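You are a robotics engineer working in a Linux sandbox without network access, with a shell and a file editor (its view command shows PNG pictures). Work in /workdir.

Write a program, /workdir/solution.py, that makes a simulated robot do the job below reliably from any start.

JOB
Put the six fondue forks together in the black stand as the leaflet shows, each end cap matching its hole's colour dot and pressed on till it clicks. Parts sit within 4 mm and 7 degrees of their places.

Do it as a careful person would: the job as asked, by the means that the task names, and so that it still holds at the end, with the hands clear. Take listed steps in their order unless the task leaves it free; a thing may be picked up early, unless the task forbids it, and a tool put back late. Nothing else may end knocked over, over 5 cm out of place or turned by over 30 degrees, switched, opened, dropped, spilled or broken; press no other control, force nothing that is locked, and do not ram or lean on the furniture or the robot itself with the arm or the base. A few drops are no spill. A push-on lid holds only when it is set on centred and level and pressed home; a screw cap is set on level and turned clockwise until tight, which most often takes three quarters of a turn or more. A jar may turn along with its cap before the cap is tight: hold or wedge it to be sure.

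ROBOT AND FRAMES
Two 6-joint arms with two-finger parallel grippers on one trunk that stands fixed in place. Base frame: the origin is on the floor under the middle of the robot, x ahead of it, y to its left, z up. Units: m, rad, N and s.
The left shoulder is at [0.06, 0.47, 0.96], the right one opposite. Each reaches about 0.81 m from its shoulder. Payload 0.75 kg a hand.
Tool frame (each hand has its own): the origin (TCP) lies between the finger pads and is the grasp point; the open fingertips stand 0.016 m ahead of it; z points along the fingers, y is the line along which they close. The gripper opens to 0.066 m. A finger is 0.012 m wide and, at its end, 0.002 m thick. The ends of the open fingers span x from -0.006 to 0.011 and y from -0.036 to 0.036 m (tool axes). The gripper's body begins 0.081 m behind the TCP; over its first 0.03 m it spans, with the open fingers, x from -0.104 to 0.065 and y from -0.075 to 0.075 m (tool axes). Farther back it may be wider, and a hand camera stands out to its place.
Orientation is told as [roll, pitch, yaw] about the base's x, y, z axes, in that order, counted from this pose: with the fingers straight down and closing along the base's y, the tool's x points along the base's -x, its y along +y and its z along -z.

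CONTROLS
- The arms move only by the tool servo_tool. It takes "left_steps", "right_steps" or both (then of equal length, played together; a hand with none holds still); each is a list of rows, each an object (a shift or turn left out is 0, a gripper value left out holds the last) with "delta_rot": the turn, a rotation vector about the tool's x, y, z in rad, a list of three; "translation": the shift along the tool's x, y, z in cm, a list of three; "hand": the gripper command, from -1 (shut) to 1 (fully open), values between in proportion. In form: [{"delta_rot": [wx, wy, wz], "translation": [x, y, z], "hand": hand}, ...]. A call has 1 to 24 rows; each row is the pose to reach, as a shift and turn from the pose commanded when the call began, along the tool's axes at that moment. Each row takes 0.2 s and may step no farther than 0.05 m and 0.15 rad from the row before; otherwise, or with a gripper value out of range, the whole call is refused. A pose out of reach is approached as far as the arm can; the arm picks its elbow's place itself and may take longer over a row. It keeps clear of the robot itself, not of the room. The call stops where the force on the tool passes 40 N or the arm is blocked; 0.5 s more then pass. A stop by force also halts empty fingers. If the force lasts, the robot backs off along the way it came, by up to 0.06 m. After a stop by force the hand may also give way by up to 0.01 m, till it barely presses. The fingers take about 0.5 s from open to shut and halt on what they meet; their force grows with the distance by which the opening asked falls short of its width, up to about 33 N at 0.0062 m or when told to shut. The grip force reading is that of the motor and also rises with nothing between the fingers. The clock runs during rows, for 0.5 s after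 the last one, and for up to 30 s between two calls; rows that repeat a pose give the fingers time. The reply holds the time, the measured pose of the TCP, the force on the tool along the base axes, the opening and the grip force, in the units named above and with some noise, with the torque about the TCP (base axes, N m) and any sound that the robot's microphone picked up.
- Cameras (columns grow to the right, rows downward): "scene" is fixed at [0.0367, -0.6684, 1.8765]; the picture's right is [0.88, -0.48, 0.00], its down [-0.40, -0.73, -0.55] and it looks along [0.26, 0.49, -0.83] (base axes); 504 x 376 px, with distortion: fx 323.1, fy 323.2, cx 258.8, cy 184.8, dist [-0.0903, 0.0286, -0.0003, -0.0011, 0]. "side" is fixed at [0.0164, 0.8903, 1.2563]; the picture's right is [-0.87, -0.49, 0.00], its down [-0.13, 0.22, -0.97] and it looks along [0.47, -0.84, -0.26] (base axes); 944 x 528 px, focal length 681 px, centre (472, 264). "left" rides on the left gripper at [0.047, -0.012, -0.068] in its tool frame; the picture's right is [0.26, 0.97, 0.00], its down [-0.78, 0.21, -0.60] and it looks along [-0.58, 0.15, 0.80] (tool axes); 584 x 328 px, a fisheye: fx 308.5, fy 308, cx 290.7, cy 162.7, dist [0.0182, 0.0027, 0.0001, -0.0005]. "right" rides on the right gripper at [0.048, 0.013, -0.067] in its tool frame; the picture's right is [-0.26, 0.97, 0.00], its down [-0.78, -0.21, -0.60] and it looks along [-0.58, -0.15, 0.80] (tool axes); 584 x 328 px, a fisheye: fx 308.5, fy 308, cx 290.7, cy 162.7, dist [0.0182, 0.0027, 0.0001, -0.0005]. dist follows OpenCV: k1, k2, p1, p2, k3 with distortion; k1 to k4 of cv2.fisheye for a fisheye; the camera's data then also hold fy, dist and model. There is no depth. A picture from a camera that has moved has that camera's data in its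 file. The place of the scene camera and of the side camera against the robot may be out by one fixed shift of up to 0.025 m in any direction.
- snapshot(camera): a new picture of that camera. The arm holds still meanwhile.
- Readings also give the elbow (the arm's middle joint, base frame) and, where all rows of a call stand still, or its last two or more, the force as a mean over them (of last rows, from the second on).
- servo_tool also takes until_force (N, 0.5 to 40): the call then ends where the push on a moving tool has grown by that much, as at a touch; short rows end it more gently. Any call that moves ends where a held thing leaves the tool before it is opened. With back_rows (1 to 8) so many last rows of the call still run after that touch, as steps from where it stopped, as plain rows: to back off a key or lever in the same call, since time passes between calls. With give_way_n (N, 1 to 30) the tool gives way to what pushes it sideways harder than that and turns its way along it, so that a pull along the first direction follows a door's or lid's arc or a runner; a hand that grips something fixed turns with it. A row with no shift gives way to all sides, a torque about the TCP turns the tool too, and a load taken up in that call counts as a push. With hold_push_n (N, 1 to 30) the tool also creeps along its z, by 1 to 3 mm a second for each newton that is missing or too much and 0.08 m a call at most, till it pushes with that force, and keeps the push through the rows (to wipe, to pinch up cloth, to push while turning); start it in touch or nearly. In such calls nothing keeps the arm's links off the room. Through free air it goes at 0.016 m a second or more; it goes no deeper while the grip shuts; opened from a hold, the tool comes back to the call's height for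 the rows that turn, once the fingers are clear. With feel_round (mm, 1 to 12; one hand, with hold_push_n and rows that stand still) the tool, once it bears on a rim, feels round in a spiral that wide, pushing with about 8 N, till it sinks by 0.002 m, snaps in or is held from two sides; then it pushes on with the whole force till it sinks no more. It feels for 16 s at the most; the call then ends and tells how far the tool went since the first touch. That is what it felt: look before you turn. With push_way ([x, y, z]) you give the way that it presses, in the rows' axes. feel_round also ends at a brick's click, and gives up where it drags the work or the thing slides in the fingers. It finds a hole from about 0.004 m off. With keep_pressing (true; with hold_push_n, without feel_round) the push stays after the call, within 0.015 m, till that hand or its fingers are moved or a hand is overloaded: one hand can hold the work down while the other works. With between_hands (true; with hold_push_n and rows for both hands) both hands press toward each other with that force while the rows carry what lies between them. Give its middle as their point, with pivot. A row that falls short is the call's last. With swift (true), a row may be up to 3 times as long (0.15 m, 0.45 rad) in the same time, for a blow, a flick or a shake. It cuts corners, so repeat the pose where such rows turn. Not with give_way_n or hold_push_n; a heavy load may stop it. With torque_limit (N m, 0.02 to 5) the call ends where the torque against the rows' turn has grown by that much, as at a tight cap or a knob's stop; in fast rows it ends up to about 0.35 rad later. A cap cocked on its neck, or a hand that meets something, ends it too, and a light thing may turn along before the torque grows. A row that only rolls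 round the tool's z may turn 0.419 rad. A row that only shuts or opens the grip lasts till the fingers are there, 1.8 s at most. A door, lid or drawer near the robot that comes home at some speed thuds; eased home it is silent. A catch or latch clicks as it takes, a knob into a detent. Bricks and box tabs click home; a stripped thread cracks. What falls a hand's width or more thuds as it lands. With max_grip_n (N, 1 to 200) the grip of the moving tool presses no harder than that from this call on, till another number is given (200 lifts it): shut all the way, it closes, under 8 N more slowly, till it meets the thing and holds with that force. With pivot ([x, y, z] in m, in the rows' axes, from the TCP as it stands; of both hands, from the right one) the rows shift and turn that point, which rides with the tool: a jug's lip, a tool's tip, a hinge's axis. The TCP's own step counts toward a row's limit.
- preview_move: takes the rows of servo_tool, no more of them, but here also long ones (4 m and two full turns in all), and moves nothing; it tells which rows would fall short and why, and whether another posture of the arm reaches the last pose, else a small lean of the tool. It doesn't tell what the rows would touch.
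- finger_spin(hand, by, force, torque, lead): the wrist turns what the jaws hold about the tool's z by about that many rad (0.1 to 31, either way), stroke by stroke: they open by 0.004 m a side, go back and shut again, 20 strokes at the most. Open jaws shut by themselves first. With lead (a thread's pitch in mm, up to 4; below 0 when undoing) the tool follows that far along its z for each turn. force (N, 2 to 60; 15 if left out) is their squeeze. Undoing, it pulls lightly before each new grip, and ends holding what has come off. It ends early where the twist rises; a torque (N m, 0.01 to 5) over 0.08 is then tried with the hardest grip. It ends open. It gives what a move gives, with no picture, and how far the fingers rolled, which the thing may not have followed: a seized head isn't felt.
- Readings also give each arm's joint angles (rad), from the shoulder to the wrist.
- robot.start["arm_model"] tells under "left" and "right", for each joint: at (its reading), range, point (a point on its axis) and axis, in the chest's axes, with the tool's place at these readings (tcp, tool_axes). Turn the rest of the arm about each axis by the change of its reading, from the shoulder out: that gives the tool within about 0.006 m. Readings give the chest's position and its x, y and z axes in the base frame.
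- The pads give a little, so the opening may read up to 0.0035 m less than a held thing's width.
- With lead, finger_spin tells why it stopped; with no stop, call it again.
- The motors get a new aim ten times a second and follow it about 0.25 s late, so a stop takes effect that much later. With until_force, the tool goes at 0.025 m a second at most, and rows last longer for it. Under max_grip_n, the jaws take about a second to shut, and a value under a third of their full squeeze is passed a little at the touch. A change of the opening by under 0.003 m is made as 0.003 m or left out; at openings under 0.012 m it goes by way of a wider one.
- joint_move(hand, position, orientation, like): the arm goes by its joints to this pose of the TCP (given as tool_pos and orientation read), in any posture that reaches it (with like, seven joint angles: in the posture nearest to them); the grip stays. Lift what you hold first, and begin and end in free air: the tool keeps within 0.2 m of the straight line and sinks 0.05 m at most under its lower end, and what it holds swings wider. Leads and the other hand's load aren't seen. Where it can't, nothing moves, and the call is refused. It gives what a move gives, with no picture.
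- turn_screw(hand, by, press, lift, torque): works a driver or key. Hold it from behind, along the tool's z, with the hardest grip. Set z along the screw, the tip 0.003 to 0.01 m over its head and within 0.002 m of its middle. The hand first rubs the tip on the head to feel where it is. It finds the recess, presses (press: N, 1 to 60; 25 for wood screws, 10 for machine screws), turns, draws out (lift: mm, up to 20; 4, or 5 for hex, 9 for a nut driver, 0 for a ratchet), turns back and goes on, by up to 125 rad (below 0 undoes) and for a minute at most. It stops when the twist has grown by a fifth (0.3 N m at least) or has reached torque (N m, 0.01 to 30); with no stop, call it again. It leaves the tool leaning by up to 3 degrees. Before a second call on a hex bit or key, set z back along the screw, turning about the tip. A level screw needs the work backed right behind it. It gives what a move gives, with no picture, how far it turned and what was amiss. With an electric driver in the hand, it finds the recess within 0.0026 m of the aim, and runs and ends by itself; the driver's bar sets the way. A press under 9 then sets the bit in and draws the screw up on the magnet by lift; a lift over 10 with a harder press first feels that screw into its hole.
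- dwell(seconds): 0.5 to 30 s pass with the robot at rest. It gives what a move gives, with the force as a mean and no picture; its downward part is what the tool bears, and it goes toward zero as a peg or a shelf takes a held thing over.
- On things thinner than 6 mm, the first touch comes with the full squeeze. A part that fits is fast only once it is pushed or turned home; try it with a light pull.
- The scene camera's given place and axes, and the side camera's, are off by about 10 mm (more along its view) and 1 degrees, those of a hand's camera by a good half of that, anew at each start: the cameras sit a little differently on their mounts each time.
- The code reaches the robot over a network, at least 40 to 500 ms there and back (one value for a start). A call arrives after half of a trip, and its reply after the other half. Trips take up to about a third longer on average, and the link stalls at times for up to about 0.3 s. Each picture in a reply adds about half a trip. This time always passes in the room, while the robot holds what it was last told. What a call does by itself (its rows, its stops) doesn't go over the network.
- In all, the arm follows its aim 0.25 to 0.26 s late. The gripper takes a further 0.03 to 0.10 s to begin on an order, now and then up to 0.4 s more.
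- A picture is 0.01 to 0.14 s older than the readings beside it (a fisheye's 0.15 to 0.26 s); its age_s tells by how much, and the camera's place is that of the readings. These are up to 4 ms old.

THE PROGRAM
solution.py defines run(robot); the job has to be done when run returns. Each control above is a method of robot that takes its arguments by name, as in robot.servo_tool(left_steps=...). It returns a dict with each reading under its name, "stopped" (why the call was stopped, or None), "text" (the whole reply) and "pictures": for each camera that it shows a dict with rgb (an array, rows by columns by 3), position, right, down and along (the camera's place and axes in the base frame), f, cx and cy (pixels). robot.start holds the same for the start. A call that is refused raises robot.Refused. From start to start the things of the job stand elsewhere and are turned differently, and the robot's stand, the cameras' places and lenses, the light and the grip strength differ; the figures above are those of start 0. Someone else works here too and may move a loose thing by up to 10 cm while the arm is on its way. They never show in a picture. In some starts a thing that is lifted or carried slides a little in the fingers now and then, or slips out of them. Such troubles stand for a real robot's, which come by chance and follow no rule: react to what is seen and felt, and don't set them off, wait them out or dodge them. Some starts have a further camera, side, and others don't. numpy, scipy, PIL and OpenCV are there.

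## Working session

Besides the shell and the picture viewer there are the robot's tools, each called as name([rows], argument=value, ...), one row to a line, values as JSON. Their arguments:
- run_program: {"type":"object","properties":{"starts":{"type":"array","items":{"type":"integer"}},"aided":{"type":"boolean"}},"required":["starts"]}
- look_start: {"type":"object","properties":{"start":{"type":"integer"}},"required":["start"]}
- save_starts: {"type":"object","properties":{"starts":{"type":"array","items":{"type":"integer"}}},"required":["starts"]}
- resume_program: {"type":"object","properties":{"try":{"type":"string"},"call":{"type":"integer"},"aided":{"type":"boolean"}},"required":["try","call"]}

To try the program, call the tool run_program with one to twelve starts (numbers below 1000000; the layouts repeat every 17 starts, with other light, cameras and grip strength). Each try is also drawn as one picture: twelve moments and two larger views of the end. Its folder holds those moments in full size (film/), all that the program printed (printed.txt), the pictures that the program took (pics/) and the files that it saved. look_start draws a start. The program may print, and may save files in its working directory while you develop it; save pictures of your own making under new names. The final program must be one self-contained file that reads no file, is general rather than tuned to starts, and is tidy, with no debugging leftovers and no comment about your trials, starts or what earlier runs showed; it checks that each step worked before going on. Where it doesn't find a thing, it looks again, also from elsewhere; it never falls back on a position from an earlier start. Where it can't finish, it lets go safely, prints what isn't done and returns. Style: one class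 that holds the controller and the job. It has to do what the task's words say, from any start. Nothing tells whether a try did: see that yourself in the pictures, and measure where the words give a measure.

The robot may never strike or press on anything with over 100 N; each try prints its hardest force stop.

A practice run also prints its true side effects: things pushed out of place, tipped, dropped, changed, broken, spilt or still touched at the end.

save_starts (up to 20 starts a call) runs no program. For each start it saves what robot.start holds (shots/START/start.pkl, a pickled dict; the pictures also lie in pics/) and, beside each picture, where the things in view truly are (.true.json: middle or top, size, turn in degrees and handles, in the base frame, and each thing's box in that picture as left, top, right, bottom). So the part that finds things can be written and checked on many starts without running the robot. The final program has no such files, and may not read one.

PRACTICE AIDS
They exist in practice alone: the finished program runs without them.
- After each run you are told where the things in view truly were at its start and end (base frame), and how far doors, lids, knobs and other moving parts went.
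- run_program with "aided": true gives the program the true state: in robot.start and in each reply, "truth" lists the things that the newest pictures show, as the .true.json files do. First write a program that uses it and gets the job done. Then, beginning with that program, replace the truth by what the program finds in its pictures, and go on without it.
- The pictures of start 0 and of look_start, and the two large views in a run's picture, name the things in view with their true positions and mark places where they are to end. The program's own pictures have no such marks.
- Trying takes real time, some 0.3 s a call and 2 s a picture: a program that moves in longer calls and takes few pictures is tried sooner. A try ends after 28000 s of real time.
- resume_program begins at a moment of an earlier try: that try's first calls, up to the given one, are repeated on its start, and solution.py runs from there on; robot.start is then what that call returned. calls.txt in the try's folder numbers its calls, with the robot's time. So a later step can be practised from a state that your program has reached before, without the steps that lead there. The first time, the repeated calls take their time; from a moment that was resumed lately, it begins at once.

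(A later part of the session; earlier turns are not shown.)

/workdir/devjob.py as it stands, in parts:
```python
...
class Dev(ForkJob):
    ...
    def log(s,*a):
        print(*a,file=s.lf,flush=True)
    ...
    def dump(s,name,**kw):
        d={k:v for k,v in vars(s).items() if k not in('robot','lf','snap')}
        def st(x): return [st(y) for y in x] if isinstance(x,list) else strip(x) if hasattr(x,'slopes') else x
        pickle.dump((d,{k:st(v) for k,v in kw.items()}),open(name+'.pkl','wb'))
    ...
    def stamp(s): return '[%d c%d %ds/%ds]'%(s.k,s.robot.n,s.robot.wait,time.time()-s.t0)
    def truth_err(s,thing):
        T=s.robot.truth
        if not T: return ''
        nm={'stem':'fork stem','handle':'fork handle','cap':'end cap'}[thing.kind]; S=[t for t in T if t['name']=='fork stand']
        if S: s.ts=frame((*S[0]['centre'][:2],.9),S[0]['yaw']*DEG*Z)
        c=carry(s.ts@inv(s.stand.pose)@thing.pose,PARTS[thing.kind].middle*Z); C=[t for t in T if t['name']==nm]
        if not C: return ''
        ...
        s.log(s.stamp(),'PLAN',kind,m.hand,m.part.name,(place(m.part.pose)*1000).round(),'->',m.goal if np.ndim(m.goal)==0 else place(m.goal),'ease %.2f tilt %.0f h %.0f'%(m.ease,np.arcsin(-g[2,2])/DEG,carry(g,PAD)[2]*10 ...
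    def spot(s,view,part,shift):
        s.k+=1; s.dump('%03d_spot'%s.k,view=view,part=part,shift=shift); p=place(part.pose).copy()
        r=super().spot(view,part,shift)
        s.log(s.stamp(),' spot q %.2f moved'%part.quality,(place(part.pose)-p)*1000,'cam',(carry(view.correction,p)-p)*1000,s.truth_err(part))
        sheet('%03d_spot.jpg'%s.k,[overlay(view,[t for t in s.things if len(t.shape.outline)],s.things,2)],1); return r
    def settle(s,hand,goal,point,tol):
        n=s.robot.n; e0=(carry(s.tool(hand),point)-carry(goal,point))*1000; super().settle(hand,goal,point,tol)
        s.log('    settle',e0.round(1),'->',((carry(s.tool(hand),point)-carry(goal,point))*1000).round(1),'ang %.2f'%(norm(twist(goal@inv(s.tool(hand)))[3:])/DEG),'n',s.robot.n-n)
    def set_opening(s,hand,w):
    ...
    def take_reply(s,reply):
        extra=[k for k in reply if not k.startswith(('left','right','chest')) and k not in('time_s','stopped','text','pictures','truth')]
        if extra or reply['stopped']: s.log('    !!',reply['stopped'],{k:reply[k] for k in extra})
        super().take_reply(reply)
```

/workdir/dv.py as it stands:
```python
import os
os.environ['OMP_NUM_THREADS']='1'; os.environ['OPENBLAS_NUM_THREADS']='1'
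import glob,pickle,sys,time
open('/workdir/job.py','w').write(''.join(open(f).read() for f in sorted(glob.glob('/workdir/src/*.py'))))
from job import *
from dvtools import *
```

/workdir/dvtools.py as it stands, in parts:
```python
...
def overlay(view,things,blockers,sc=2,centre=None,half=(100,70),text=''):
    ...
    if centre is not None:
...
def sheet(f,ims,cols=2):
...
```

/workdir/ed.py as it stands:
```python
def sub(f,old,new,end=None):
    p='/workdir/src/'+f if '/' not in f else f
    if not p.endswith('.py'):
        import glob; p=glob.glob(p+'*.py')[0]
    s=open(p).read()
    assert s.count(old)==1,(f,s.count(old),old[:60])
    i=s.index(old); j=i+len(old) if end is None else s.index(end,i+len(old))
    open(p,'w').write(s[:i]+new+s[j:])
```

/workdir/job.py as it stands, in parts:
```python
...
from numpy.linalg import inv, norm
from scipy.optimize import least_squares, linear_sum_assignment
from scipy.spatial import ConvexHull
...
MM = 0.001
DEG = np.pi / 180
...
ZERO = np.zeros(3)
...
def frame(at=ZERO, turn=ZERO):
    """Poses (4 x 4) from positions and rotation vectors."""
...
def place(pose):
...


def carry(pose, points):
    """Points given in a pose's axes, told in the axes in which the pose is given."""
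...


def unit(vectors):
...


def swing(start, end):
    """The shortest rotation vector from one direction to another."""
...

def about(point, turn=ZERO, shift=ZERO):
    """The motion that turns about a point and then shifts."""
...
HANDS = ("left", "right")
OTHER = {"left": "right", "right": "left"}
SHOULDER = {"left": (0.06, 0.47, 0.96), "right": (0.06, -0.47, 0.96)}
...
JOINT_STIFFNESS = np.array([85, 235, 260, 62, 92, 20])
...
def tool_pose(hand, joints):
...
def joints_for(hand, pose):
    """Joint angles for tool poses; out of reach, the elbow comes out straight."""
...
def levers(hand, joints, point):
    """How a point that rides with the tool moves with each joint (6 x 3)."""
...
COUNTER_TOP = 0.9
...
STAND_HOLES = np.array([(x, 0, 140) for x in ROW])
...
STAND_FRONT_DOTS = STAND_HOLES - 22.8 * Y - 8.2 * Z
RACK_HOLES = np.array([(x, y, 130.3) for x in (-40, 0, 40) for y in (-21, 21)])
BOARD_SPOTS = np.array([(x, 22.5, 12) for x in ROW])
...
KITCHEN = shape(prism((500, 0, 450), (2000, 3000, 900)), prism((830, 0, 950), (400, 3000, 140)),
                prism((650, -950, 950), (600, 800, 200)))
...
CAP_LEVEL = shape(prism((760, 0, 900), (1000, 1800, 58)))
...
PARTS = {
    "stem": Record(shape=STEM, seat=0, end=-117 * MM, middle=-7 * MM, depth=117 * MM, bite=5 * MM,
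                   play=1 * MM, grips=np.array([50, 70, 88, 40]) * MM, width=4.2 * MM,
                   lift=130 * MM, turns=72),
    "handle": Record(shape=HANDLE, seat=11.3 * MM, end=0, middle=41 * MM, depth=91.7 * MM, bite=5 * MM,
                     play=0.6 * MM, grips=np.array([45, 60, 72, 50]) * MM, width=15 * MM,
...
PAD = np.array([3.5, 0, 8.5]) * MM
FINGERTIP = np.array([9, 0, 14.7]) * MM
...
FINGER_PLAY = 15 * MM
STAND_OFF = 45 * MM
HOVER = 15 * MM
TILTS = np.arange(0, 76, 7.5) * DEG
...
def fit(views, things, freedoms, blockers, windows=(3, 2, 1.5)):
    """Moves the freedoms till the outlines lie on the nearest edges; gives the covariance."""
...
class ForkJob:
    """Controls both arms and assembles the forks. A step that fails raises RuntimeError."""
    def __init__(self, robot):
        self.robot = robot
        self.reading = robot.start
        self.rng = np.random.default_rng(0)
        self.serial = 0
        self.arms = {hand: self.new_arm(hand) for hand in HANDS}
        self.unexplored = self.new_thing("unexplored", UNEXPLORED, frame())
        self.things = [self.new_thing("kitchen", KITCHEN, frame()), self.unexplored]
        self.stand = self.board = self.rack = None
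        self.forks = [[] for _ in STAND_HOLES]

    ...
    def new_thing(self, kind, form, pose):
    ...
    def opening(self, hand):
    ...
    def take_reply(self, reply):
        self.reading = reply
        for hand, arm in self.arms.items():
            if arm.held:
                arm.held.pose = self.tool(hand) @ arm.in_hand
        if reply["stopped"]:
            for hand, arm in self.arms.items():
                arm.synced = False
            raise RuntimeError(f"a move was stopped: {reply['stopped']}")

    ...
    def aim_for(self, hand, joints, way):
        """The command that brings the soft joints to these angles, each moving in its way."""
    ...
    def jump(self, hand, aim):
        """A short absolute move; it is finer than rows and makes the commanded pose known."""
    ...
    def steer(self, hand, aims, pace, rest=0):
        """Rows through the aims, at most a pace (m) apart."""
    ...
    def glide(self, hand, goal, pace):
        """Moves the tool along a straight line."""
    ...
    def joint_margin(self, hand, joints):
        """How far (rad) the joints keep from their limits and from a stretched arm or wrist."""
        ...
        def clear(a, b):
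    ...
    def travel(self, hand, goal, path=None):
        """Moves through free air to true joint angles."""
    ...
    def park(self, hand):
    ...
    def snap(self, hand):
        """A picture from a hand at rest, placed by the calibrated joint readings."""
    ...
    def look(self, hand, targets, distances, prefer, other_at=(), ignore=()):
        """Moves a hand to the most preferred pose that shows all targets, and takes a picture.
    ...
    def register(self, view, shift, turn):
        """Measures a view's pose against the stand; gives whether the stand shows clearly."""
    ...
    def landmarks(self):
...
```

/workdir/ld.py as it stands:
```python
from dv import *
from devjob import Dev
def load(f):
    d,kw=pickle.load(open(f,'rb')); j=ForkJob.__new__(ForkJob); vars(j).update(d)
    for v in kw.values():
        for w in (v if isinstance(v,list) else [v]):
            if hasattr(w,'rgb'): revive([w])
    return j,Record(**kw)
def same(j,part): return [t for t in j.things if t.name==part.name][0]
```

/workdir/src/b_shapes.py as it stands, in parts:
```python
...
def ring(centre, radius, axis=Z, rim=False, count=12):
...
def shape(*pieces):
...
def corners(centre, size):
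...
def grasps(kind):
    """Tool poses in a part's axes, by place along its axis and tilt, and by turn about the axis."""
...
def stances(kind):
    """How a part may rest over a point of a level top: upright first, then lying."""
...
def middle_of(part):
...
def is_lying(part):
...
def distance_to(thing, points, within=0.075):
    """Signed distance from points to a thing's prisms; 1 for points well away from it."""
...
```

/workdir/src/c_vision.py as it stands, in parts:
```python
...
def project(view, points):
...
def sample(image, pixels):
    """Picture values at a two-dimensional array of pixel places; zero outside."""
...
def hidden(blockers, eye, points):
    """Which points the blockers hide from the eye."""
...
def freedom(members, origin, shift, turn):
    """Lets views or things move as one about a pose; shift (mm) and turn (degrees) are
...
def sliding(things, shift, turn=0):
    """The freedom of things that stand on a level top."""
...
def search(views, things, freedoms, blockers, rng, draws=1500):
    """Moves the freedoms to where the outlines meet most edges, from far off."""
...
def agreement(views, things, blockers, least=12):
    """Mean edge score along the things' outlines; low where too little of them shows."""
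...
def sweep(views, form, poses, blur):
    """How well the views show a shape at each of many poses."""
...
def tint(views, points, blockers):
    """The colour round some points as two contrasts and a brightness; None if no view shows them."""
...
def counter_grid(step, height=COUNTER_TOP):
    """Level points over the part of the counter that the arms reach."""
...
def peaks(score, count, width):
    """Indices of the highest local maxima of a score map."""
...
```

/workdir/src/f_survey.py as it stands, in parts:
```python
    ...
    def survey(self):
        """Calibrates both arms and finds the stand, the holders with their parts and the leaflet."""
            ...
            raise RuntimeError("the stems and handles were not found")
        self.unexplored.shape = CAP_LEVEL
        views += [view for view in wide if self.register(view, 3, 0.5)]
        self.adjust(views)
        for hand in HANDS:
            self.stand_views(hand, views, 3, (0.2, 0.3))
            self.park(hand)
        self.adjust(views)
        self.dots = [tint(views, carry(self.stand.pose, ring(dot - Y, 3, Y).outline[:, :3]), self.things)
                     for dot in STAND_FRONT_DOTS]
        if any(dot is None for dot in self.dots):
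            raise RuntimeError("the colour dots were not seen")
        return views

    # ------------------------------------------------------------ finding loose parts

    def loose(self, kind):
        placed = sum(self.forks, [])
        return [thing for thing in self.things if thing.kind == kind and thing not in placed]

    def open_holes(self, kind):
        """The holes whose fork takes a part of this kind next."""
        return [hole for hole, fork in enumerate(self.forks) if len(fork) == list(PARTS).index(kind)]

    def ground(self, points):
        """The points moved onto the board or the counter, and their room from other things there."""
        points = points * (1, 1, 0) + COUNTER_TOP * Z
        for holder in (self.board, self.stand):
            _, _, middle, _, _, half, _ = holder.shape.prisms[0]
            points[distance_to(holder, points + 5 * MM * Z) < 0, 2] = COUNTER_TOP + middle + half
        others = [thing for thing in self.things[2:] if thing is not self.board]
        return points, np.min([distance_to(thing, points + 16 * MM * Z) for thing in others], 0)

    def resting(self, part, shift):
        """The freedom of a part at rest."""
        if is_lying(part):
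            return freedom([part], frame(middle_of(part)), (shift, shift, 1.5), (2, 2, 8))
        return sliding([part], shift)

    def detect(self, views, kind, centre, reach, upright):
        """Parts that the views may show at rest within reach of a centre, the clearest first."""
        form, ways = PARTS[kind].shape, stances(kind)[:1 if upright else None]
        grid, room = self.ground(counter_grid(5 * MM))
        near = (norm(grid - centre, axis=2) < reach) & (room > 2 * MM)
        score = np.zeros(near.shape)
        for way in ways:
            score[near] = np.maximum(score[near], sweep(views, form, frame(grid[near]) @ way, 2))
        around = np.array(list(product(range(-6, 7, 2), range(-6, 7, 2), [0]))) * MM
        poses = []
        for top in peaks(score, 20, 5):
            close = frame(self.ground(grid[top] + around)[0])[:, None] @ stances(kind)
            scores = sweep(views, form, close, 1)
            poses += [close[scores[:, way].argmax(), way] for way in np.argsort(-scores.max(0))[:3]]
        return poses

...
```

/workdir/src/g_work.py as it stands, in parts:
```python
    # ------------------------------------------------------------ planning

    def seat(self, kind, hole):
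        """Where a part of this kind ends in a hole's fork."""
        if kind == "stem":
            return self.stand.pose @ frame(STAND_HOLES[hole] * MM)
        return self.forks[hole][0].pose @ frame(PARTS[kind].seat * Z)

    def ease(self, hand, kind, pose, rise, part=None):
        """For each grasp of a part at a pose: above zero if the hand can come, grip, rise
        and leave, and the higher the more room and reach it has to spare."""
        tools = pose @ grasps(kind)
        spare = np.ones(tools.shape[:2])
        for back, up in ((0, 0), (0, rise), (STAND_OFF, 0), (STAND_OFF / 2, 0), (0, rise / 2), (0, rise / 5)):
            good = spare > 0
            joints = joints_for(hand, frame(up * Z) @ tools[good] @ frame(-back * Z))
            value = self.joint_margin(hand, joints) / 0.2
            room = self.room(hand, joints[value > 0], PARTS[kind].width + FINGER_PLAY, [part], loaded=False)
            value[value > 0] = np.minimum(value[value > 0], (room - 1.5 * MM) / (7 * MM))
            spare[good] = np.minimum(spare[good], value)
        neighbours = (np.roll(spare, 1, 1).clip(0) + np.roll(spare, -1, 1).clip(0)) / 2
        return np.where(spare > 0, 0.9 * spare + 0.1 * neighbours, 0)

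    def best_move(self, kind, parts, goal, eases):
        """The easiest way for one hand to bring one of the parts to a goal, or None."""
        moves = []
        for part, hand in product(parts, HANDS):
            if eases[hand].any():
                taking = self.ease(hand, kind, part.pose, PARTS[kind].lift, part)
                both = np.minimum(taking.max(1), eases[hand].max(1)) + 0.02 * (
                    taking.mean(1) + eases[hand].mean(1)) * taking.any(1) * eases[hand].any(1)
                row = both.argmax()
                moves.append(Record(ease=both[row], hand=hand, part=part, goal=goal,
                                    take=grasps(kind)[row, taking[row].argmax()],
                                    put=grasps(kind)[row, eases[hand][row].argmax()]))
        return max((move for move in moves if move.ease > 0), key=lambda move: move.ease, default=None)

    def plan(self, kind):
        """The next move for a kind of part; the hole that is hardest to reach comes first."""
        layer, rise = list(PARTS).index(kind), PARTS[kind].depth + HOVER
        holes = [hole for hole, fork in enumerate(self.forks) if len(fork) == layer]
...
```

```bash
cd /workdir && python3 - <<'E'
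from ed import sub
s=open('src/f_survey.py').read(); i=s.index('    # ------------------------------------------------------------ finding loose parts')
open('src/f_survey.py','w').write(s[:i]+'''    # ------------------------------------------------------------ finding loose parts

    def loose(self, kind):
        placed = sum(self.forks, [])
        return [thing for thing in self.things if thing.kind == kind and thing not in placed]

    def open_holes(self, kind):
        """The holes whose fork takes a part of this kind next."""
        return [hole for hole, fork in enumerate(self.forks) if len(fork) == list(PARTS).index(kind)]

    def missing(self, kind):
        return len(self.open_holes(kind)) - len(self.loose(kind))

    def ground(self, points):
        """The points moved onto the top beneath them, and their room from the things there."""
        points = points * (1, 1, 0) + COUNTER_TOP * Z
        for holder in (self.board, self.stand):
            _, _, middle, _, _, half, _ = holder.shape.prisms[0]
            points[distance_to(holder, points + 5 * MM * Z) < 0, 2] = COUNTER_TOP + middle + half
        others = [thing for thing in self.things if thing not in (self.board, self.unexplored)]
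        return points, np.min([distance_to(thing, points + 20 * MM * Z) for thing in others], 0)

    @staticmethod
    def resting(part, shift):
        """The freedom of a part at rest."""
        if is_lying(part):
            return freedom([part], frame(middle_of(part)), (shift, shift, 1.5), (2, 2, 8))
        return sliding([part], shift)

    def detect(self, view, kind, centre, reach):
        """Poses within reach of a centre at which a view may show a part at rest."""
        form, ways = PARTS[kind].shape, stances(kind)
        grid, room = self.ground(counter_grid(5 * MM))
        near = (norm(grid - centre, axis=2) < reach) & (room > 2 * MM)
        near &= (sample(view.free, project(view, grid)) > 0) & (norm(grid - place(view.pose), axis=2) < 0.5)
        score, poses = np.zeros(near.shape), []
        for way in ways if near.any() else ():
            score[near] = np.maximum(score[near], sweep([view], form, frame(grid[near]) @ way, 2))
        around = np.array(list(product(range(-6, 7, 2), range(-6, 7, 2), [0]))) * MM
        for top in peaks(score, 12, 5):
            if near[top]:
                close = frame(self.ground(grid[top] + around)[0])[:, None] @ ways
                scores = sweep([view], form, close, 1)
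                poses += [close[scores[:, way].argmax(), way] for way in {0, *np.argsort(-scores.max(0))[:3]}]
        return poses

    def identify(self, views, kind, poses):
        """The parts that the views bear out among likely poses, the clearest first."""
        spec, kept = PARTS[kind], []
        parts = [self.new_thing(kind, spec.shape, pose) for pose in poses]
        for part in parts:
            free = self.resting(part, 2)
            search(views, [part], [free], self.things, self.rng, 200)
            fit(views, [part], [free], self.things)
            part.quality = agreement(views, [part], self.things + [part], 0.5 * len(spec.shape.outline))
            part.quality -= 0.03 * is_lying(part)
        axis = np.outer(spec.middle + np.linspace(-0.8, 0.8, 21) * (spec.middle - spec.end), Z)
        for part in sorted(parts, key=lambda part: -part.quality):
            others = kept + [thing for thing in self.things if thing.kind == kind]
            if part.quality > 0.38 and all(distance_to(other, carry(part.pose, axis)).min() > 3 * MM
                                           for other in others):
                kept.append(part)
        return kept

    def hole_for(self, views, cap):
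        """The hole whose dot has a cap's colour, or None."""
        others = [thing for thing in self.things if thing is not cap]
        colour = tint(views, carry(cap.pose, corners(8 * Z, (6, 6, 6)) * MM), others)
        if colour is None:
            return None
        unlike = norm(self.dots - colour, axis=1)
        return int(unlike.argmin()) if unlike.min() < 0.3 else None

    def is_wanted(self, views, part):
        """Whether a part is one of those missing; a cap is marked with its hole."""
        if part.kind == "cap":
            part.hole = self.hole_for(views, part)
            return part.hole in set(self.open_holes("cap")) - {cap.hole for cap in self.loose("cap")}
        return self.missing(part.kind) > 0

    def inspect(self, spot, distances, worth=None):
        """A registered view of a spot by the hand that can take it; worth rates the places
        that it should show as well."""
        for hand in sorted(HANDS, key=lambda hand: norm(spot - SHOULDER[hand])):
            def rate(joints, eyes):
                value = -abs(unit(eyes - spot)[:, 2] - 0.75)
                if worth:
                    lens = self.arms[hand].lens
                    local = carry(inv(tool_pose(hand, joints)), worth)
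                    value += (sample(lens.free, project(lens, local)) * (norm(local, axis=2) < 0.36)).mean(1) * 2
                return value

            self.park(OTHER[hand])
            view = self.look(hand, spot, distances, rate)
            if view:
                guess = view.pose
                if not self.register(view, 3, 0.5):
                    view.pose = guess
                return view
        return None

    def confirm(self, part):
        """Takes a close look at a doubtful part; gives the part as it is found there, or None."""
        middle = middle_of(part)
        view = self.inspect(middle + 9 * MM * Z, (0.13, 0.22) if part.kind == "cap" else (0.18, 0.28))
        if view:
            poses = [part.pose] + self.detect(view, part.kind, middle, 25 * MM)
            for found in self.identify([view], part.kind, poses):
                if found.quality > 0.48 and self.is_wanted([view], found):
                    return found
        return None

    def find_parts(self, kind):
        """Looks, each time where least has been seen, till no part of this kind is missing."""
        centre = self.lost_at if self.lost_at is not None else carry(self.stand.pose, -0.14 * Y)
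        cells, room = (grid.reshape(-1, *grid.shape[2:]) for grid in self.ground(counter_grid(15 * MM)))
        cells += 12 * MM * Z
        unseen = np.exp(-(norm((cells - centre)[:, :2], axis=1) / 0.22) ** 2) * (room > 10 * MM)
        seats = {hole: self.seat(kind, hole) for hole in self.open_holes(kind)}
        places = list(seats.values()) + [self.rack.pose @ frame(hole * MM) for hole in RACK_HOLES if kind == "stem"]
        views, doubted = [], []
        for turn in range(14):
            spot = centre + 20 * MM * Z if turn == 0 else cells[unseen.argmax()]
            worth = cells[self.rng.choice(len(cells), 120, p=unseen / unseen.sum())]
            view = self.inspect(spot, (0.2, 0.32), list(worth))
            unseen[norm(cells - spot, axis=1) < 0.04] *= 0.2
            if not view:
                continue
            views.append(view)
            shown = (sample(view.free, project(view, cells)[None])[0] > 0) & ~hidden(self.things, place(view.pose), cells)
            unseen[shown & (norm(cells - place(view.pose), axis=1) < 0.4)] *= 0.08
            for part in self.identify(views, kind, places + self.detect(view, kind, centre * (1, 1, 0) + COUNTER_TOP * Z, 0.42)):
                if not self.is_wanted(views, part):
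                    continue
                if part.quality < 0.58 or is_lying(part):
                    if sum(norm(middle_of(part) - earlier) < 10 * MM for earlier in doubted) > 1:
                        continue
                    doubted.append(middle_of(part))
                    part = self.confirm(part)
                if part:
                    self.keep(part, seats)
            if not self.missing(kind):
                self.lost_at = None
                return
        raise RuntimeError(f"a {kind} was not found")

    def keep(self, part, seats):
        """Adds a found part to the known things, and to its fork if it sits in one."""
        self.things.append(part)
        for hole, seat in seats.items():
            if norm(place(part.pose) - place(seat)) < 6 * MM and getattr(part, "hole", hole) == hole:
                self.forks[hole].append(part)

    def lose(self, part):
        """Forgets a part that is not where it was thought to be."""
        self.things.remove(part)
        self.lost_at = middle_of(part)
''')
open('src/g_work.py','w').write('''
    # ------------------------------------------------------------ planning

    def seat(self, kind, hole):
        """Where a part of this kind ends in a hole's fork."""
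        if kind == "stem":
            return self.stand.pose @ frame(STAND_HOLES[hole] * MM)
        return self.forks[hole][0].pose @ frame(PARTS[kind].seat * Z)

    def ease(self, hand, kind, pose, rise, part=None):
        """For each grasp of a part at a pose: above zero if the hand can come, grip, rise
        and leave, and the higher the more room and reach it has to spare."""
        tools = pose @ grasps(kind)
        spare = np.ones(tools.shape[:2])
        for back, up in ((0, 0), (0, rise), (STAND_OFF, 0), (STAND_OFF / 2, 0), (0, rise / 2), (0, rise / 5)):
            good = spare > 0
            joints = joints_for(hand, frame(up * Z) @ tools[good] @ frame(-back * Z))
            value = self.joint_margin(hand, joints) / 0.2
            room = self.room(hand, joints[value > 0], PARTS[kind].width + FINGER_PLAY, [part], loaded=False)
            value[value > 0] = np.minimum(value[value > 0], (room - MM) / (7 * MM))
            spare[good] = np.minimum(spare[good], value)
        spare[-len(TILTS):] *= 0.25
        neighbours = (np.roll(spare, 1, 1).clip(0) + np.roll(spare, -1, 1).clip(0)) / 2
        return np.where(spare > 0, 0.9 * spare + 0.1 * neighbours, 0)

    def eases(self, kind, pose, rise, part=None):
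        return {hand: self.ease(hand, kind, pose, rise, part) for hand in HANDS}

    @staticmethod
    def moves(part, goal, taking, putting):
        """For each hand that can, its easiest way to bring a part to a goal (a hole or a pose)."""
        for hand in HANDS:
            first, second, poses = taking[hand], putting[hand], grasps(part.kind)
            both = np.minimum(first.max(1), second.max(1))
            both += 0.05 * both * (first.mean(1) + second.mean(1))
            row = both.argmax()
            if both[row] > 0:
                yield Record(ease=both[row], hand=hand, part=part, origin=part.pose, goal=goal,
                             take=poses[row, first[row].argmax()], put=poses[row, second[row].argmax()])

    def detours(self, parts, hole, taking, putting):
        """First moves of two, for a hole to which no hand brings a part with ease. A stem comes
        from another hole; a handle or cap is stood on the board, to be taken anew."""
        kind, lift = parts[0].kind, PARTS[parts[0].kind].lift
        if kind == "stem":
            for fork in self.forks:
                if fork and not hasattr(fork[0], "relayed"):
                    yield from self.moves(fork[0], hole, self.eases(kind, fork[0].pose, lift, fork[0]), putting)
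            return
        stops, room = self.ground(carry(self.board.pose, np.r_[BOARD_SPOTS, BOARD_SPOTS * (1, -0.7, 1)] * MM))
        for stop in frame(stops[room > 19 * MM]):
            there = self.eases(kind, stop, lift)
            onward = max((move.ease for move in self.moves(parts[0], hole, there, putting)), default=0)
            for part in parts if onward else ():
                for move in self.moves(part, stop, taking[part.name], there):
                    move.ease = 0.7 * min(move.ease, onward) + 0.001 * onward
                    yield move

    def plan(self, kind):
        """The next move for a kind of part; the hole that is hardest to reach comes first."""
        spec, loose = PARTS[kind], self.loose(kind)
        low = any(middle_of(part)[2] < COUNTER_TOP + 35 * MM for part in loose)
        self.unexplored.shape = KITCHEN if low else CAP_LEVEL
        taking = {part.name: self.eases(kind, part.pose, spec.lift, part) for part in loose}
        putting = {hole: self.eases(kind, self.seat(kind, hole), spec.depth + HOVER, *self.forks[hole][-1:])
                   for hole in self.open_holes(kind)}
        for hole in sorted(putting, key=lambda hole: sum(ease.sum() for ease in putting[hole].values())):
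            parts = [part for part in loose if getattr(part, "hole", hole) == hole]
            moves = [move for part in parts for move in self.moves(part, hole, taking[part.name], putting[hole])]
            if all(move.ease < 0.15 for move in moves):
                moves += self.detours(parts, hole, taking, putting[hole])
            if moves:
                return max(moves, key=lambda move: move.ease)
        raise RuntimeError(f"no {kind} can be brought to its place")

    # ------------------------------------------------------------ taking a part

    def spot(self, hand, part, shift):
        """Corrects a resting part's pose by a close view. Gives its pose as the hand's
        readings place it, or None if it is not there."""
        view = self.snap(hand)
        before, near = view.pose, [thing for thing in self.landmarks() if thing is not part]
        freedoms = [freedom([view], view.pose, 1.5, 0.2), self.resting(part, shift)]
        search([view], near, freedoms[:1], self.things, self.rng, 500)
        search([view], [part], freedoms[1:], self.things, self.rng, 500)
        fit([view], near + [part], freedoms, self.things)
        part.quality = agreement([view], [part], self.things)
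        if part.quality < 0.35 or part.kind == "cap" and self.hole_for([view], part) not in (part.hole, None):
            return None
        return before @ inv(view.pose) @ part.pose

    def approach(self, hand, part, grasp):
        """Brings the open hand before a part; gives the part's pose as spot does."""
        self.park(OTHER[hand])
        self.set_opening(hand, PARTS[part.kind].width + FINGER_PLAY)
        stand_off = part.pose @ grasp @ frame(-STAND_OFF * Z)
        self.travel(hand, joints_for(hand, stand_off))
        self.settle(hand, stand_off, PAD, 2.5 * MM)
        pose = self.spot(hand, part, 3)
        if pose is None:
            self.lose(part)
            raise RuntimeError(f"a {part.kind} is not where it was")
        return pose

    def holds(self, hand):
        return self.opening(hand) > max(0.3 * MM, PARTS[self.arms[hand].held.kind].width - 5 * MM)

    def take(self, move):
        """Grips a part and lifts it clear."""
        hand, part, arm = move.hand, move.part, self.arms[move.hand]
        tool = self.approach(hand, part, move.take) @ move.take
        self.glide(hand, tool, 10 * MM)
        self.settle(hand, tool, PAD, 0.8 * MM)
        self.jump(hand, self.aim_for(hand, self.joints(hand), 0))
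        self.set_opening(hand, 0)
        for fork in self.forks:
            if part in fork:
                fork.remove(part)
                part.relayed = True
        arm.held, arm.in_hand, self.move = part, inv(move.take), move
        if self.holds(hand):
            self.glide(hand, frame(PARTS[part.kind].lift * Z) @ self.tool(hand), 8 * MM)

    def release(self, hand):
        """Eases off, lets go and draws the fingers back."""
        arm, part = self.arms[hand], self.arms[hand].held
        self.steer(hand, [self.aim_for(hand, self.joints(hand), 0)], 6 * MM, rest=1)
        arm.held = self.move = None
        self.set_opening(hand, PARTS[part.kind].width + FINGER_PLAY)
        self.glide(hand, self.tool(hand) @ frame(-STAND_OFF * Z), 10 * MM)

    def set_down(self, hand, pose, grasp):
        """Rests the held part at a pose."""
        part, tool = self.arms[hand].held, self.over_seat(hand, pose @ grasp, pose, 0)
        above = frame(PARTS[part.kind].lift * Z) @ tool
        self.travel(hand, joints_for(hand, above))
        self.settle(hand, above, PAD, MM)
        self.glide(hand, frame(-2 * MM * Z) @ tool, 4 * MM)
        self.release(hand)
        part.pose = pose

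    # ------------------------------------------------------------ fitting a part

    def over_seat(self, hand, tool, seat, height):
        """The tool pose nearest to the given one with the held part in line above its seat."""
        part = tool @ self.arms[hand].in_hand
        return about(place(part), swing(part[:3, 2], seat[:3, 2]), carry(seat, height * Z) - place(part)) @ tool

    def watch(self, hand, hole):
        """Two views of the held part and its place, from the other hand and well apart."""
        part = self.arms[hand].held
        kind, seat = PARTS[part.kind], self.seat(part.kind, hole)
        mouth = carry(seat, (kind.depth + kind.end) * Z)
        targets = np.array([mouth - 15 * MM * Z * (part.kind != "stem") + 2 * MM * Z,
                            carry(part.pose, kind.end * Z), carry(part.pose, kind.middle / 2 * Z)])
        path = [joints_for(hand, self.over_seat(hand, self.tool(hand), seat, share * kind.depth))
                for share in (0, 0.5)]
        eyes, views = [carry(self.tool(hand), -0.1 * Z)], []

        def across(joints, candidates):
            rays = unit(candidates - mouth)
            apart = abs(np.cross(unit(rays * (1, 1, 0)), unit((eyes[-1] - mouth) * (1, 1, 0)))[:, 2])
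            return apart - 2 * norm(candidates - mouth, axis=1) - abs(rays[:, 2] - 0.35)

        for _ in range(2):
            view = self.look(OTHER[hand], targets, (0.15, 0.36), across, path, [part] + self.forks[hole])
            if view:
                views.append(view)
                eyes.append(place(view.pose))
        if not views:
            raise RuntimeError("the other hand cannot see the place")
        return views

    def measure(self, hand, hole, views):
        """Measures the held part against its place in the other hand's views and a view of its own."""
        arm, part, own = self.arms[hand], self.arms[hand].held, self.snap(hand)
        fork, group = self.forks[hole], [self.stand] + sum(self.forks, [])
        grip = self.tool(hand) @ frame(PAD)
        cameras = [freedom([view], view.pose, 1.5, 0.2) for view in views]
        for view, camera in zip(views, cameras):
            search([view], group, [camera], self.things, self.rng, 500)
        freedoms = [freedom([part], grip, (3, 0.7, 3), (1, 3, 1)), freedom([part, own], grip, 2, 0.3)]
        search(views + [own], [part], freedoms, self.things, self.rng, 3000)
        if fork:
            freedoms.append(freedom(fork, fork[0].pose, (0.4, 0.4, 0.2), (1, 1, 0)))
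            search(views, fork, freedoms[-1:], self.things, self.rng, 500)
        fit(views + [own], group + [part], freedoms + cameras, self.things)
        arm.in_hand = inv(self.tool(hand)) @ part.pose
        part.quality = agreement(views + [own], [part], self.things)
        return own

    def offset_from(self, hand, seat):
        """The held part's leading end, told from where it is when seated."""
        part = self.arms[hand].held
        end = PARTS[part.kind].end * Z
        return carry(inv(seat) @ part.pose, end) - end

    def lower(self, hand, seat, height, pace):
        """Lowers the held part along its seat's axis; gives the height at which it ends."""
        self.glide(hand, self.over_seat(hand, self.tool(hand), seat, height), pace)
        return self.offset_from(hand, seat)[2]

    def enter(self, hand, hole):
        """Brings the held part's end right over its place and lowers it; gives whether it went on."""
        arm, kind = self.arms[hand], PARTS[self.arms[hand].held.kind]
        seat = self.seat(arm.held.kind, hole)
        goal = self.over_seat(hand, self.tool(hand), seat, kind.depth + 4 * MM)
        self.glide(hand, goal, 5 * MM)
        self.settle(hand, goal, carry(arm.in_hand, kind.end * Z), kind.play)
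        if self.lower(hand, seat, kind.depth - 10 * MM, 3 * MM) < kind.depth - kind.bite:
            return True
        self.lower(hand, seat, kind.depth + 10 * MM, 5 * MM)
        return False

    def press(self, hand, point, target, forces):
        """Pushes a point of the tool down on a target, harder step by step, till something clicks
        or slides. The joints are aimed so that the push stays upright."""
        joints, start, aside = self.joints(hand), carry(self.tool(hand), point), ZERO
        give = levers(hand, joints, start) / JOINT_STIFFNESS[:, None]
        rest = self.aim_for(hand, joints, np.tanh(give @ -Z / 2e-4))
        for force in forces:
            where = carry(self.tool(hand), point)
            if self.clicked or where[2] < start[2] - 4 * MM:
                break
            aside = aside + 400 * (target - where) * (1, 1, 0)
            self.steer(hand, [rest + give @ (aside - force * Z)], 6 * MM, rest=2)

    def put(self, move):
        """Fits the held part into or onto its place."""
        hand, part, hole, kind = move.hand, move.part, move.goal, PARTS[move.part.kind]
        above = frame((kind.depth + HOVER) * Z) @ self.seat(part.kind, hole) @ move.put
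        self.travel(hand, joints_for(hand, above))
        self.clicked = False
        for attempt in range(6):
            if attempt % 2 == 0:
                self.measure(hand, hole, self.watch(hand, hole))
            if self.enter(hand, hole):
                break
        else:
            self.set_down(hand, move.origin, move.take)
            raise RuntimeError(f"a {part.kind} does not go onto its place")
        seat = self.seat(part.kind, hole)
        if part.kind == "cap":
            forces = np.arange(5, 0.65 * self.reading[hand + "_gripper_force"], 4)
            self.press(hand, place(self.arms[hand].in_hand), place(seat), forces)
            part.home = self.clicked
        else:
            self.lower(hand, seat, 25 * MM, 8 * MM)
            self.lower(hand, seat, -4 * MM, 4 * MM)
        self.release(hand)
        part.pose = seat
        if self.spot(hand, part, 1) is None:
            self.lose(part)
            raise RuntimeError(f"a {part.kind} did not stay in its place")
        part.pose = seat
        self.forks[hole].append(part)

    def push_home(self, cap):
        """Presses a cap that sits on its fork home with the shut fingertips."""
        eases = self.eases("cap", cap.pose, 2 * HOVER, cap)
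        steep = np.tile(TILTS > 25 * DEG, len(PARTS["cap"].grips))[:, None]
        hand = max(HANDS, key=lambda hand: (eases[hand] * steep).sum())
        grasp = grasps("cap").reshape(-1, 4, 4)[(eases[hand] * steep).argmax()]
        pose = self.approach(hand, cap, grasp)
        top, self.clicked = carry(pose, 16 * MM * Z), False
        tool = frame(top - carry(pose @ grasp, FINGERTIP)) @ pose @ grasp
        self.set_opening(hand, 0)
        self.glide(hand, frame(HOVER * Z) @ tool @ frame(-20 * MM * Z), 10 * MM)
        self.glide(hand, frame(6 * MM * Z) @ tool, 5 * MM)
        self.settle(hand, frame(6 * MM * Z) @ tool, FINGERTIP, 0.7 * MM)
        self.glide(hand, frame(-2 * MM * Z) @ tool, 3 * MM)
        self.press(hand, FINGERTIP, top, np.arange(6, 33, 4))
        self.steer(hand, [self.aim_for(hand, self.joints(hand), 0)], 6 * MM)
        self.glide(hand, frame(2 * HOVER * Z) @ tool, 8 * MM)
        cap.home = self.clicked
        if not cap.home:
            raise RuntimeError("a cap does not click")

    # ------------------------------------------------------------ the whole job

    def unclicked(self):
        return [fork[2] for fork in self.forks if len(fork) == 3 and not getattr(fork[2], "home", False)]

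    def work_on(self, kind):
        """Does the next piece of work on one kind of part."""
        move = self.move
        if move and not self.holds(move.hand):
            self.release(move.hand)
            self.lose(move.part)
            raise RuntimeError(f"a {kind} is not in the hand")
        if move and np.ndim(move.goal):
            self.set_down(move.hand, move.goal, move.put)
        elif move:
            self.put(move)
        elif self.unclicked():
            self.push_home(self.unclicked()[0])
        elif self.missing(kind):
            self.find_parts(kind)
        else:
            self.take(self.plan(kind))

    def assemble(self, kind):
        """Fits all parts of one kind, taking the work up again after a trouble."""
        troubles = 0
        while self.open_holes(kind) or self.unclicked():
            try:
                self.work_on(kind)
            except RuntimeError as trouble:
                troubles += 1
                if troubles > 8:
                    raise
                print(f"Trying again: {trouble}.")

    def clear_hands(self):
        """Puts back what is still held and draws both arms away."""
        try:
            if self.move and self.holds(self.move.hand):
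                self.set_down(self.move.hand, self.move.origin, self.move.take)
            for hand in HANDS:
                self.park(hand)
        except RuntimeError as trouble:
            print(f"The hands are not clear: {trouble}.")

    def run(self):
        try:
            self.survey()
            for kind in PARTS:
                self.assemble(kind)
            print("All six forks are together and every cap has clicked.")
        except RuntimeError as trouble:
            print(f"Not finished: {trouble}.")
            for number, fork in enumerate(self.forks, 1):
                lacking = list(PARTS)[len(fork):] or ["click"] * (fork[2] in self.unclicked())
                if lacking:
                    print(f"Fork {number} lacks its {', '.join(lacking)}.")
        self.clear_hands()


def run(robot):
    ForkJob(robot).run()
''')
sub('d_','''        self.stand = self.board = self.rack = None
''','''        self.stand = self.board = self.rack = self.dots = None
        self.move = self.lost_at = None
        self.clicked = False
''')
sub('d_','''        self.reading = reply
        for hand''','''        self.reading = reply
        self.clicked |= any(sound in str(reply.get("heard")) for sound in ("snap", "click"))
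        for hand''')
sub('f_','''        self.dots = [tint(views, carry(self.stand.pose, ring(dot - Y, 3, Y).outline[:, :3]), self.things)
                     for dot in STAND_FRONT_DOTS]
        if any(dot is None for dot in self.dots):
            raise RuntimeError("the colour dots were not seen")
''','''        dots = [tint(views, carry(self.stand.pose, ring(dot - Y, 3, Y).outline[:, :3]), self.things)
                for dot in STAND_FRONT_DOTS]
        if any(dot is None for dot in dots):
            raise RuntimeError("the colour dots were not seen")
        self.dots = np.array(dots)
''')
sub('f_','''                    local = carry(inv(tool_pose(hand, joints)), worth)''','''                    local = carry(inv(tool_pose(hand, joints)), np.array(worth))''')
sub('a_','from scipy.optimize import least_squares, linear_sum_assignment','from scipy.optimize import least_squares')
D='/workdir/devjob.py'
sub(D,'    def spot(s,view,part,shift):','''    def spot(s,hand,part,shift):
        s.k+=1; snap=s.snap; V=[]; p=middle_of(part).copy()
        def snap2(h):
            v=snap(h); V.append(v); s.dump('%03d_spot'%s.k,view=v,part=part,hand=hand,shift=shift); return v
        s.snap=snap2
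        try: r=super().spot(hand,part,shift)
        finally: del s.snap
        s.log(s.stamp(),' spot',part.kind,'q %.2f moved'%part.quality,((middle_of(part)-p)*1000).round(1),'FAIL' if r is None else '',s.truth_err(part),s.hole_for(V,part) if part.kind=='cap' else '')
        sheet('%03d_spot.jpg'%s.k,[overlay(V[0],[t for t in s.things if len(t.shape.outline)],s.things,2)],1); return r
    def identify(s,views,kind,poses):
        s.k+=1; s.dump('%03d_find'%s.k,views=views,kind=kind,poses=poses); r=super().identify(views,kind,poses)
        s.log(s.stamp(),' identify',len(views),'%.2f'%views[-1].quality,[('%.2f'%p.quality,(middle_of(p)*1000).round().astype(int).tolist(),'L' if is_lying(p) else '',s.hole_for(views,p) if kind=='cap' else '') for p in r])
        sheet('%03d_find.jpg'%s.k,[overlay(views[-1],r,s.things,2)],1); return r
    def keep(s,part,seats):
        s.log('    keep',part.name,(middle_of(part)*1000).round(),'axis',part.pose[:3,2],getattr(part,'hole',''),s.truth_err(part)); super().keep(part,seats)
    def press(s,hand,point,target,forces):
        z=carry(s.tool(hand),point)[2]; n=s.robot.n; super().press(hand,point,target,forces)
        s.log('    press',s.clicked,'F',forces[max(0,s.robot.n-n-1)],'off',((carry(s.tool(hand),point)-target)*1000).round(1),'from %.1f'%((z-target[2])*1000))
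    def work_on(s,kind):
        s.w+=1; s.dump('w%02d'%s.w); s.log('w%02d call %d'%(s.w,s.robot.n))
        try: super().work_on(kind)
        except RuntimeError as e: s.log('    TROUBLE',e); raise
''',end='    def settle')
sub(D,'    k=0\n','    k=0; w=0\n')
sub(D,"        if extra or reply['stopped']","""        for t in reply.get('truth') or []: pass
        if extra or reply['stopped']""")
E
cat > solution.py <<'E'
import sys; sys.path.insert(0,'/workdir')
import os; os.environ['OMP_NUM_THREADS']='1'; os.environ['OPENBLAS_NUM_THREADS']='1'
from devjob import *
import traceback
def run(robot):
    job=Dev(robot)
    try: job.run()
    except Exception: print(traceback.format_exc()[-500:])
    print(job.stamp())
E
python3 - <<'E'
from ld import *
# offline smoke test of the planner and the finder
j,a=load('runs/013_start13/capviews.pkl'); j.move=j.lost_at=None; j.clicked=False
js,s=load('runs/013_start13/survey.pkl')
j.dots=np.array([tint(s.views, carry(js.stand.pose, ring(dot - Y, 3, Y).outline[:, :3]), js.things) for dot in STAND_FRONT_DOTS])
for kind in ('stem','handle'):
    while j.open_holes(kind):
        t=time.time(); m=j.plan(kind); print(kind,m.hand,m.goal if np.ndim(m.goal)==0 else place(m.goal),'%.2f'%m.ease,'t %.1f'%(time.time()-t))
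        if np.ndim(m.goal): m.part.pose=m.goal; continue
        for f in j.forks:
            if m.part in f: f.remove(m.part); m.part.relayed=True
        m.part.pose=j.seat(kind,m.goal); j.forks[m.goal].append(m.part)
for v in a.views:
    t=time.time(); j.register(v,3,.5)
    for p in j.identify([v],'cap',j.detect(v,'cap',carry(j.stand.pose,-.14*Y),.42)):
        if p.quality>.52 and j.is_wanted([v],p): j.keep(p,{}); print(p.hole,p.quality,middle_of(p),is_lying(p))
    print('t %.1f'%(time.time()-t))
kind='cap'
while j.open_holes(kind):
    t=time.time(); m=j.plan(kind); print(kind,m.hand,m.part.hole,m.goal if np.ndim(m.goal)==0 else place(m.goal),'%.2f'%m.ease,'tilt %.0f'%(np.arcsin(-m.take[2,2])/DEG),'t %.1f'%(time.time()-t))
    if np.ndim(m.goal): m.part.pose=m.goal; continue
    m.part.pose=j.seat(kind,m.goal); j.forks[m.goal].append(m.part)
E
```

```text
stem right 0 1.02 t 3.5
stem right 1 1.02 t 3.2
stem right 2 1.03 t 2.4
stem right 3 1.03 t 2.0
stem right 4 1.03 t 1.1
stem right 5 1.04 t 0.7
handle right 0 0.98 t 3.4
handle right 1 1.01 t 2.4
handle right 2 1.02 t 2.0
handle right 3 1.02 t 1.7
handle right 4 1.02 t 1.1
handle right 5 1.03 t 0.6
4 0.7764428490973535 [ 0.33 -0.04  0.91] False
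2 0.6968146835663811 [0.33 0.01 0.91] False
1 0.5323592327179651 [ 0.33 -0.23  0.91] True
t 2.5
5 0.7215206012060014 [ 0.36 -0.07  0.92] False
3 0.6497663513936714 [ 0.45 -0.18  0.91] False
t 3.0
0 0.6975397838948538 [ 0.36 -0.15  0.92] False
t 2.8
t 2.5
t 2.4
t 2.3
cap right 0 0 0.33 tilt 30 t 2.9
cap right 1 1 0.12 tilt -0 t 6.8
cap right 2 [ 0.36 -0.16  0.91] 0.08 tilt 68 t 6.0
cap right 2 2 0.33 tilt 30 t 2.2
cap right 3 3 0.27 tilt 45 t 1.6
cap right 4 4 0.27 tilt 60 t 1.2
cap right 5 5 0.33 tilt 30 t 0.7
```

```bash
cd /workdir && python3 -c "import dv" && python3 -m pyflakes job.py 2>/dev/null; cat solution.py | tail -7; wc -l job.py
```

```text
from devjob import *
import traceback
def run(robot):
    job=Dev(robot)
    try: job.run()
    except Exception: print(traceback.format_exc()[-500:])
    print(job.stamp())
1559 job.py
```

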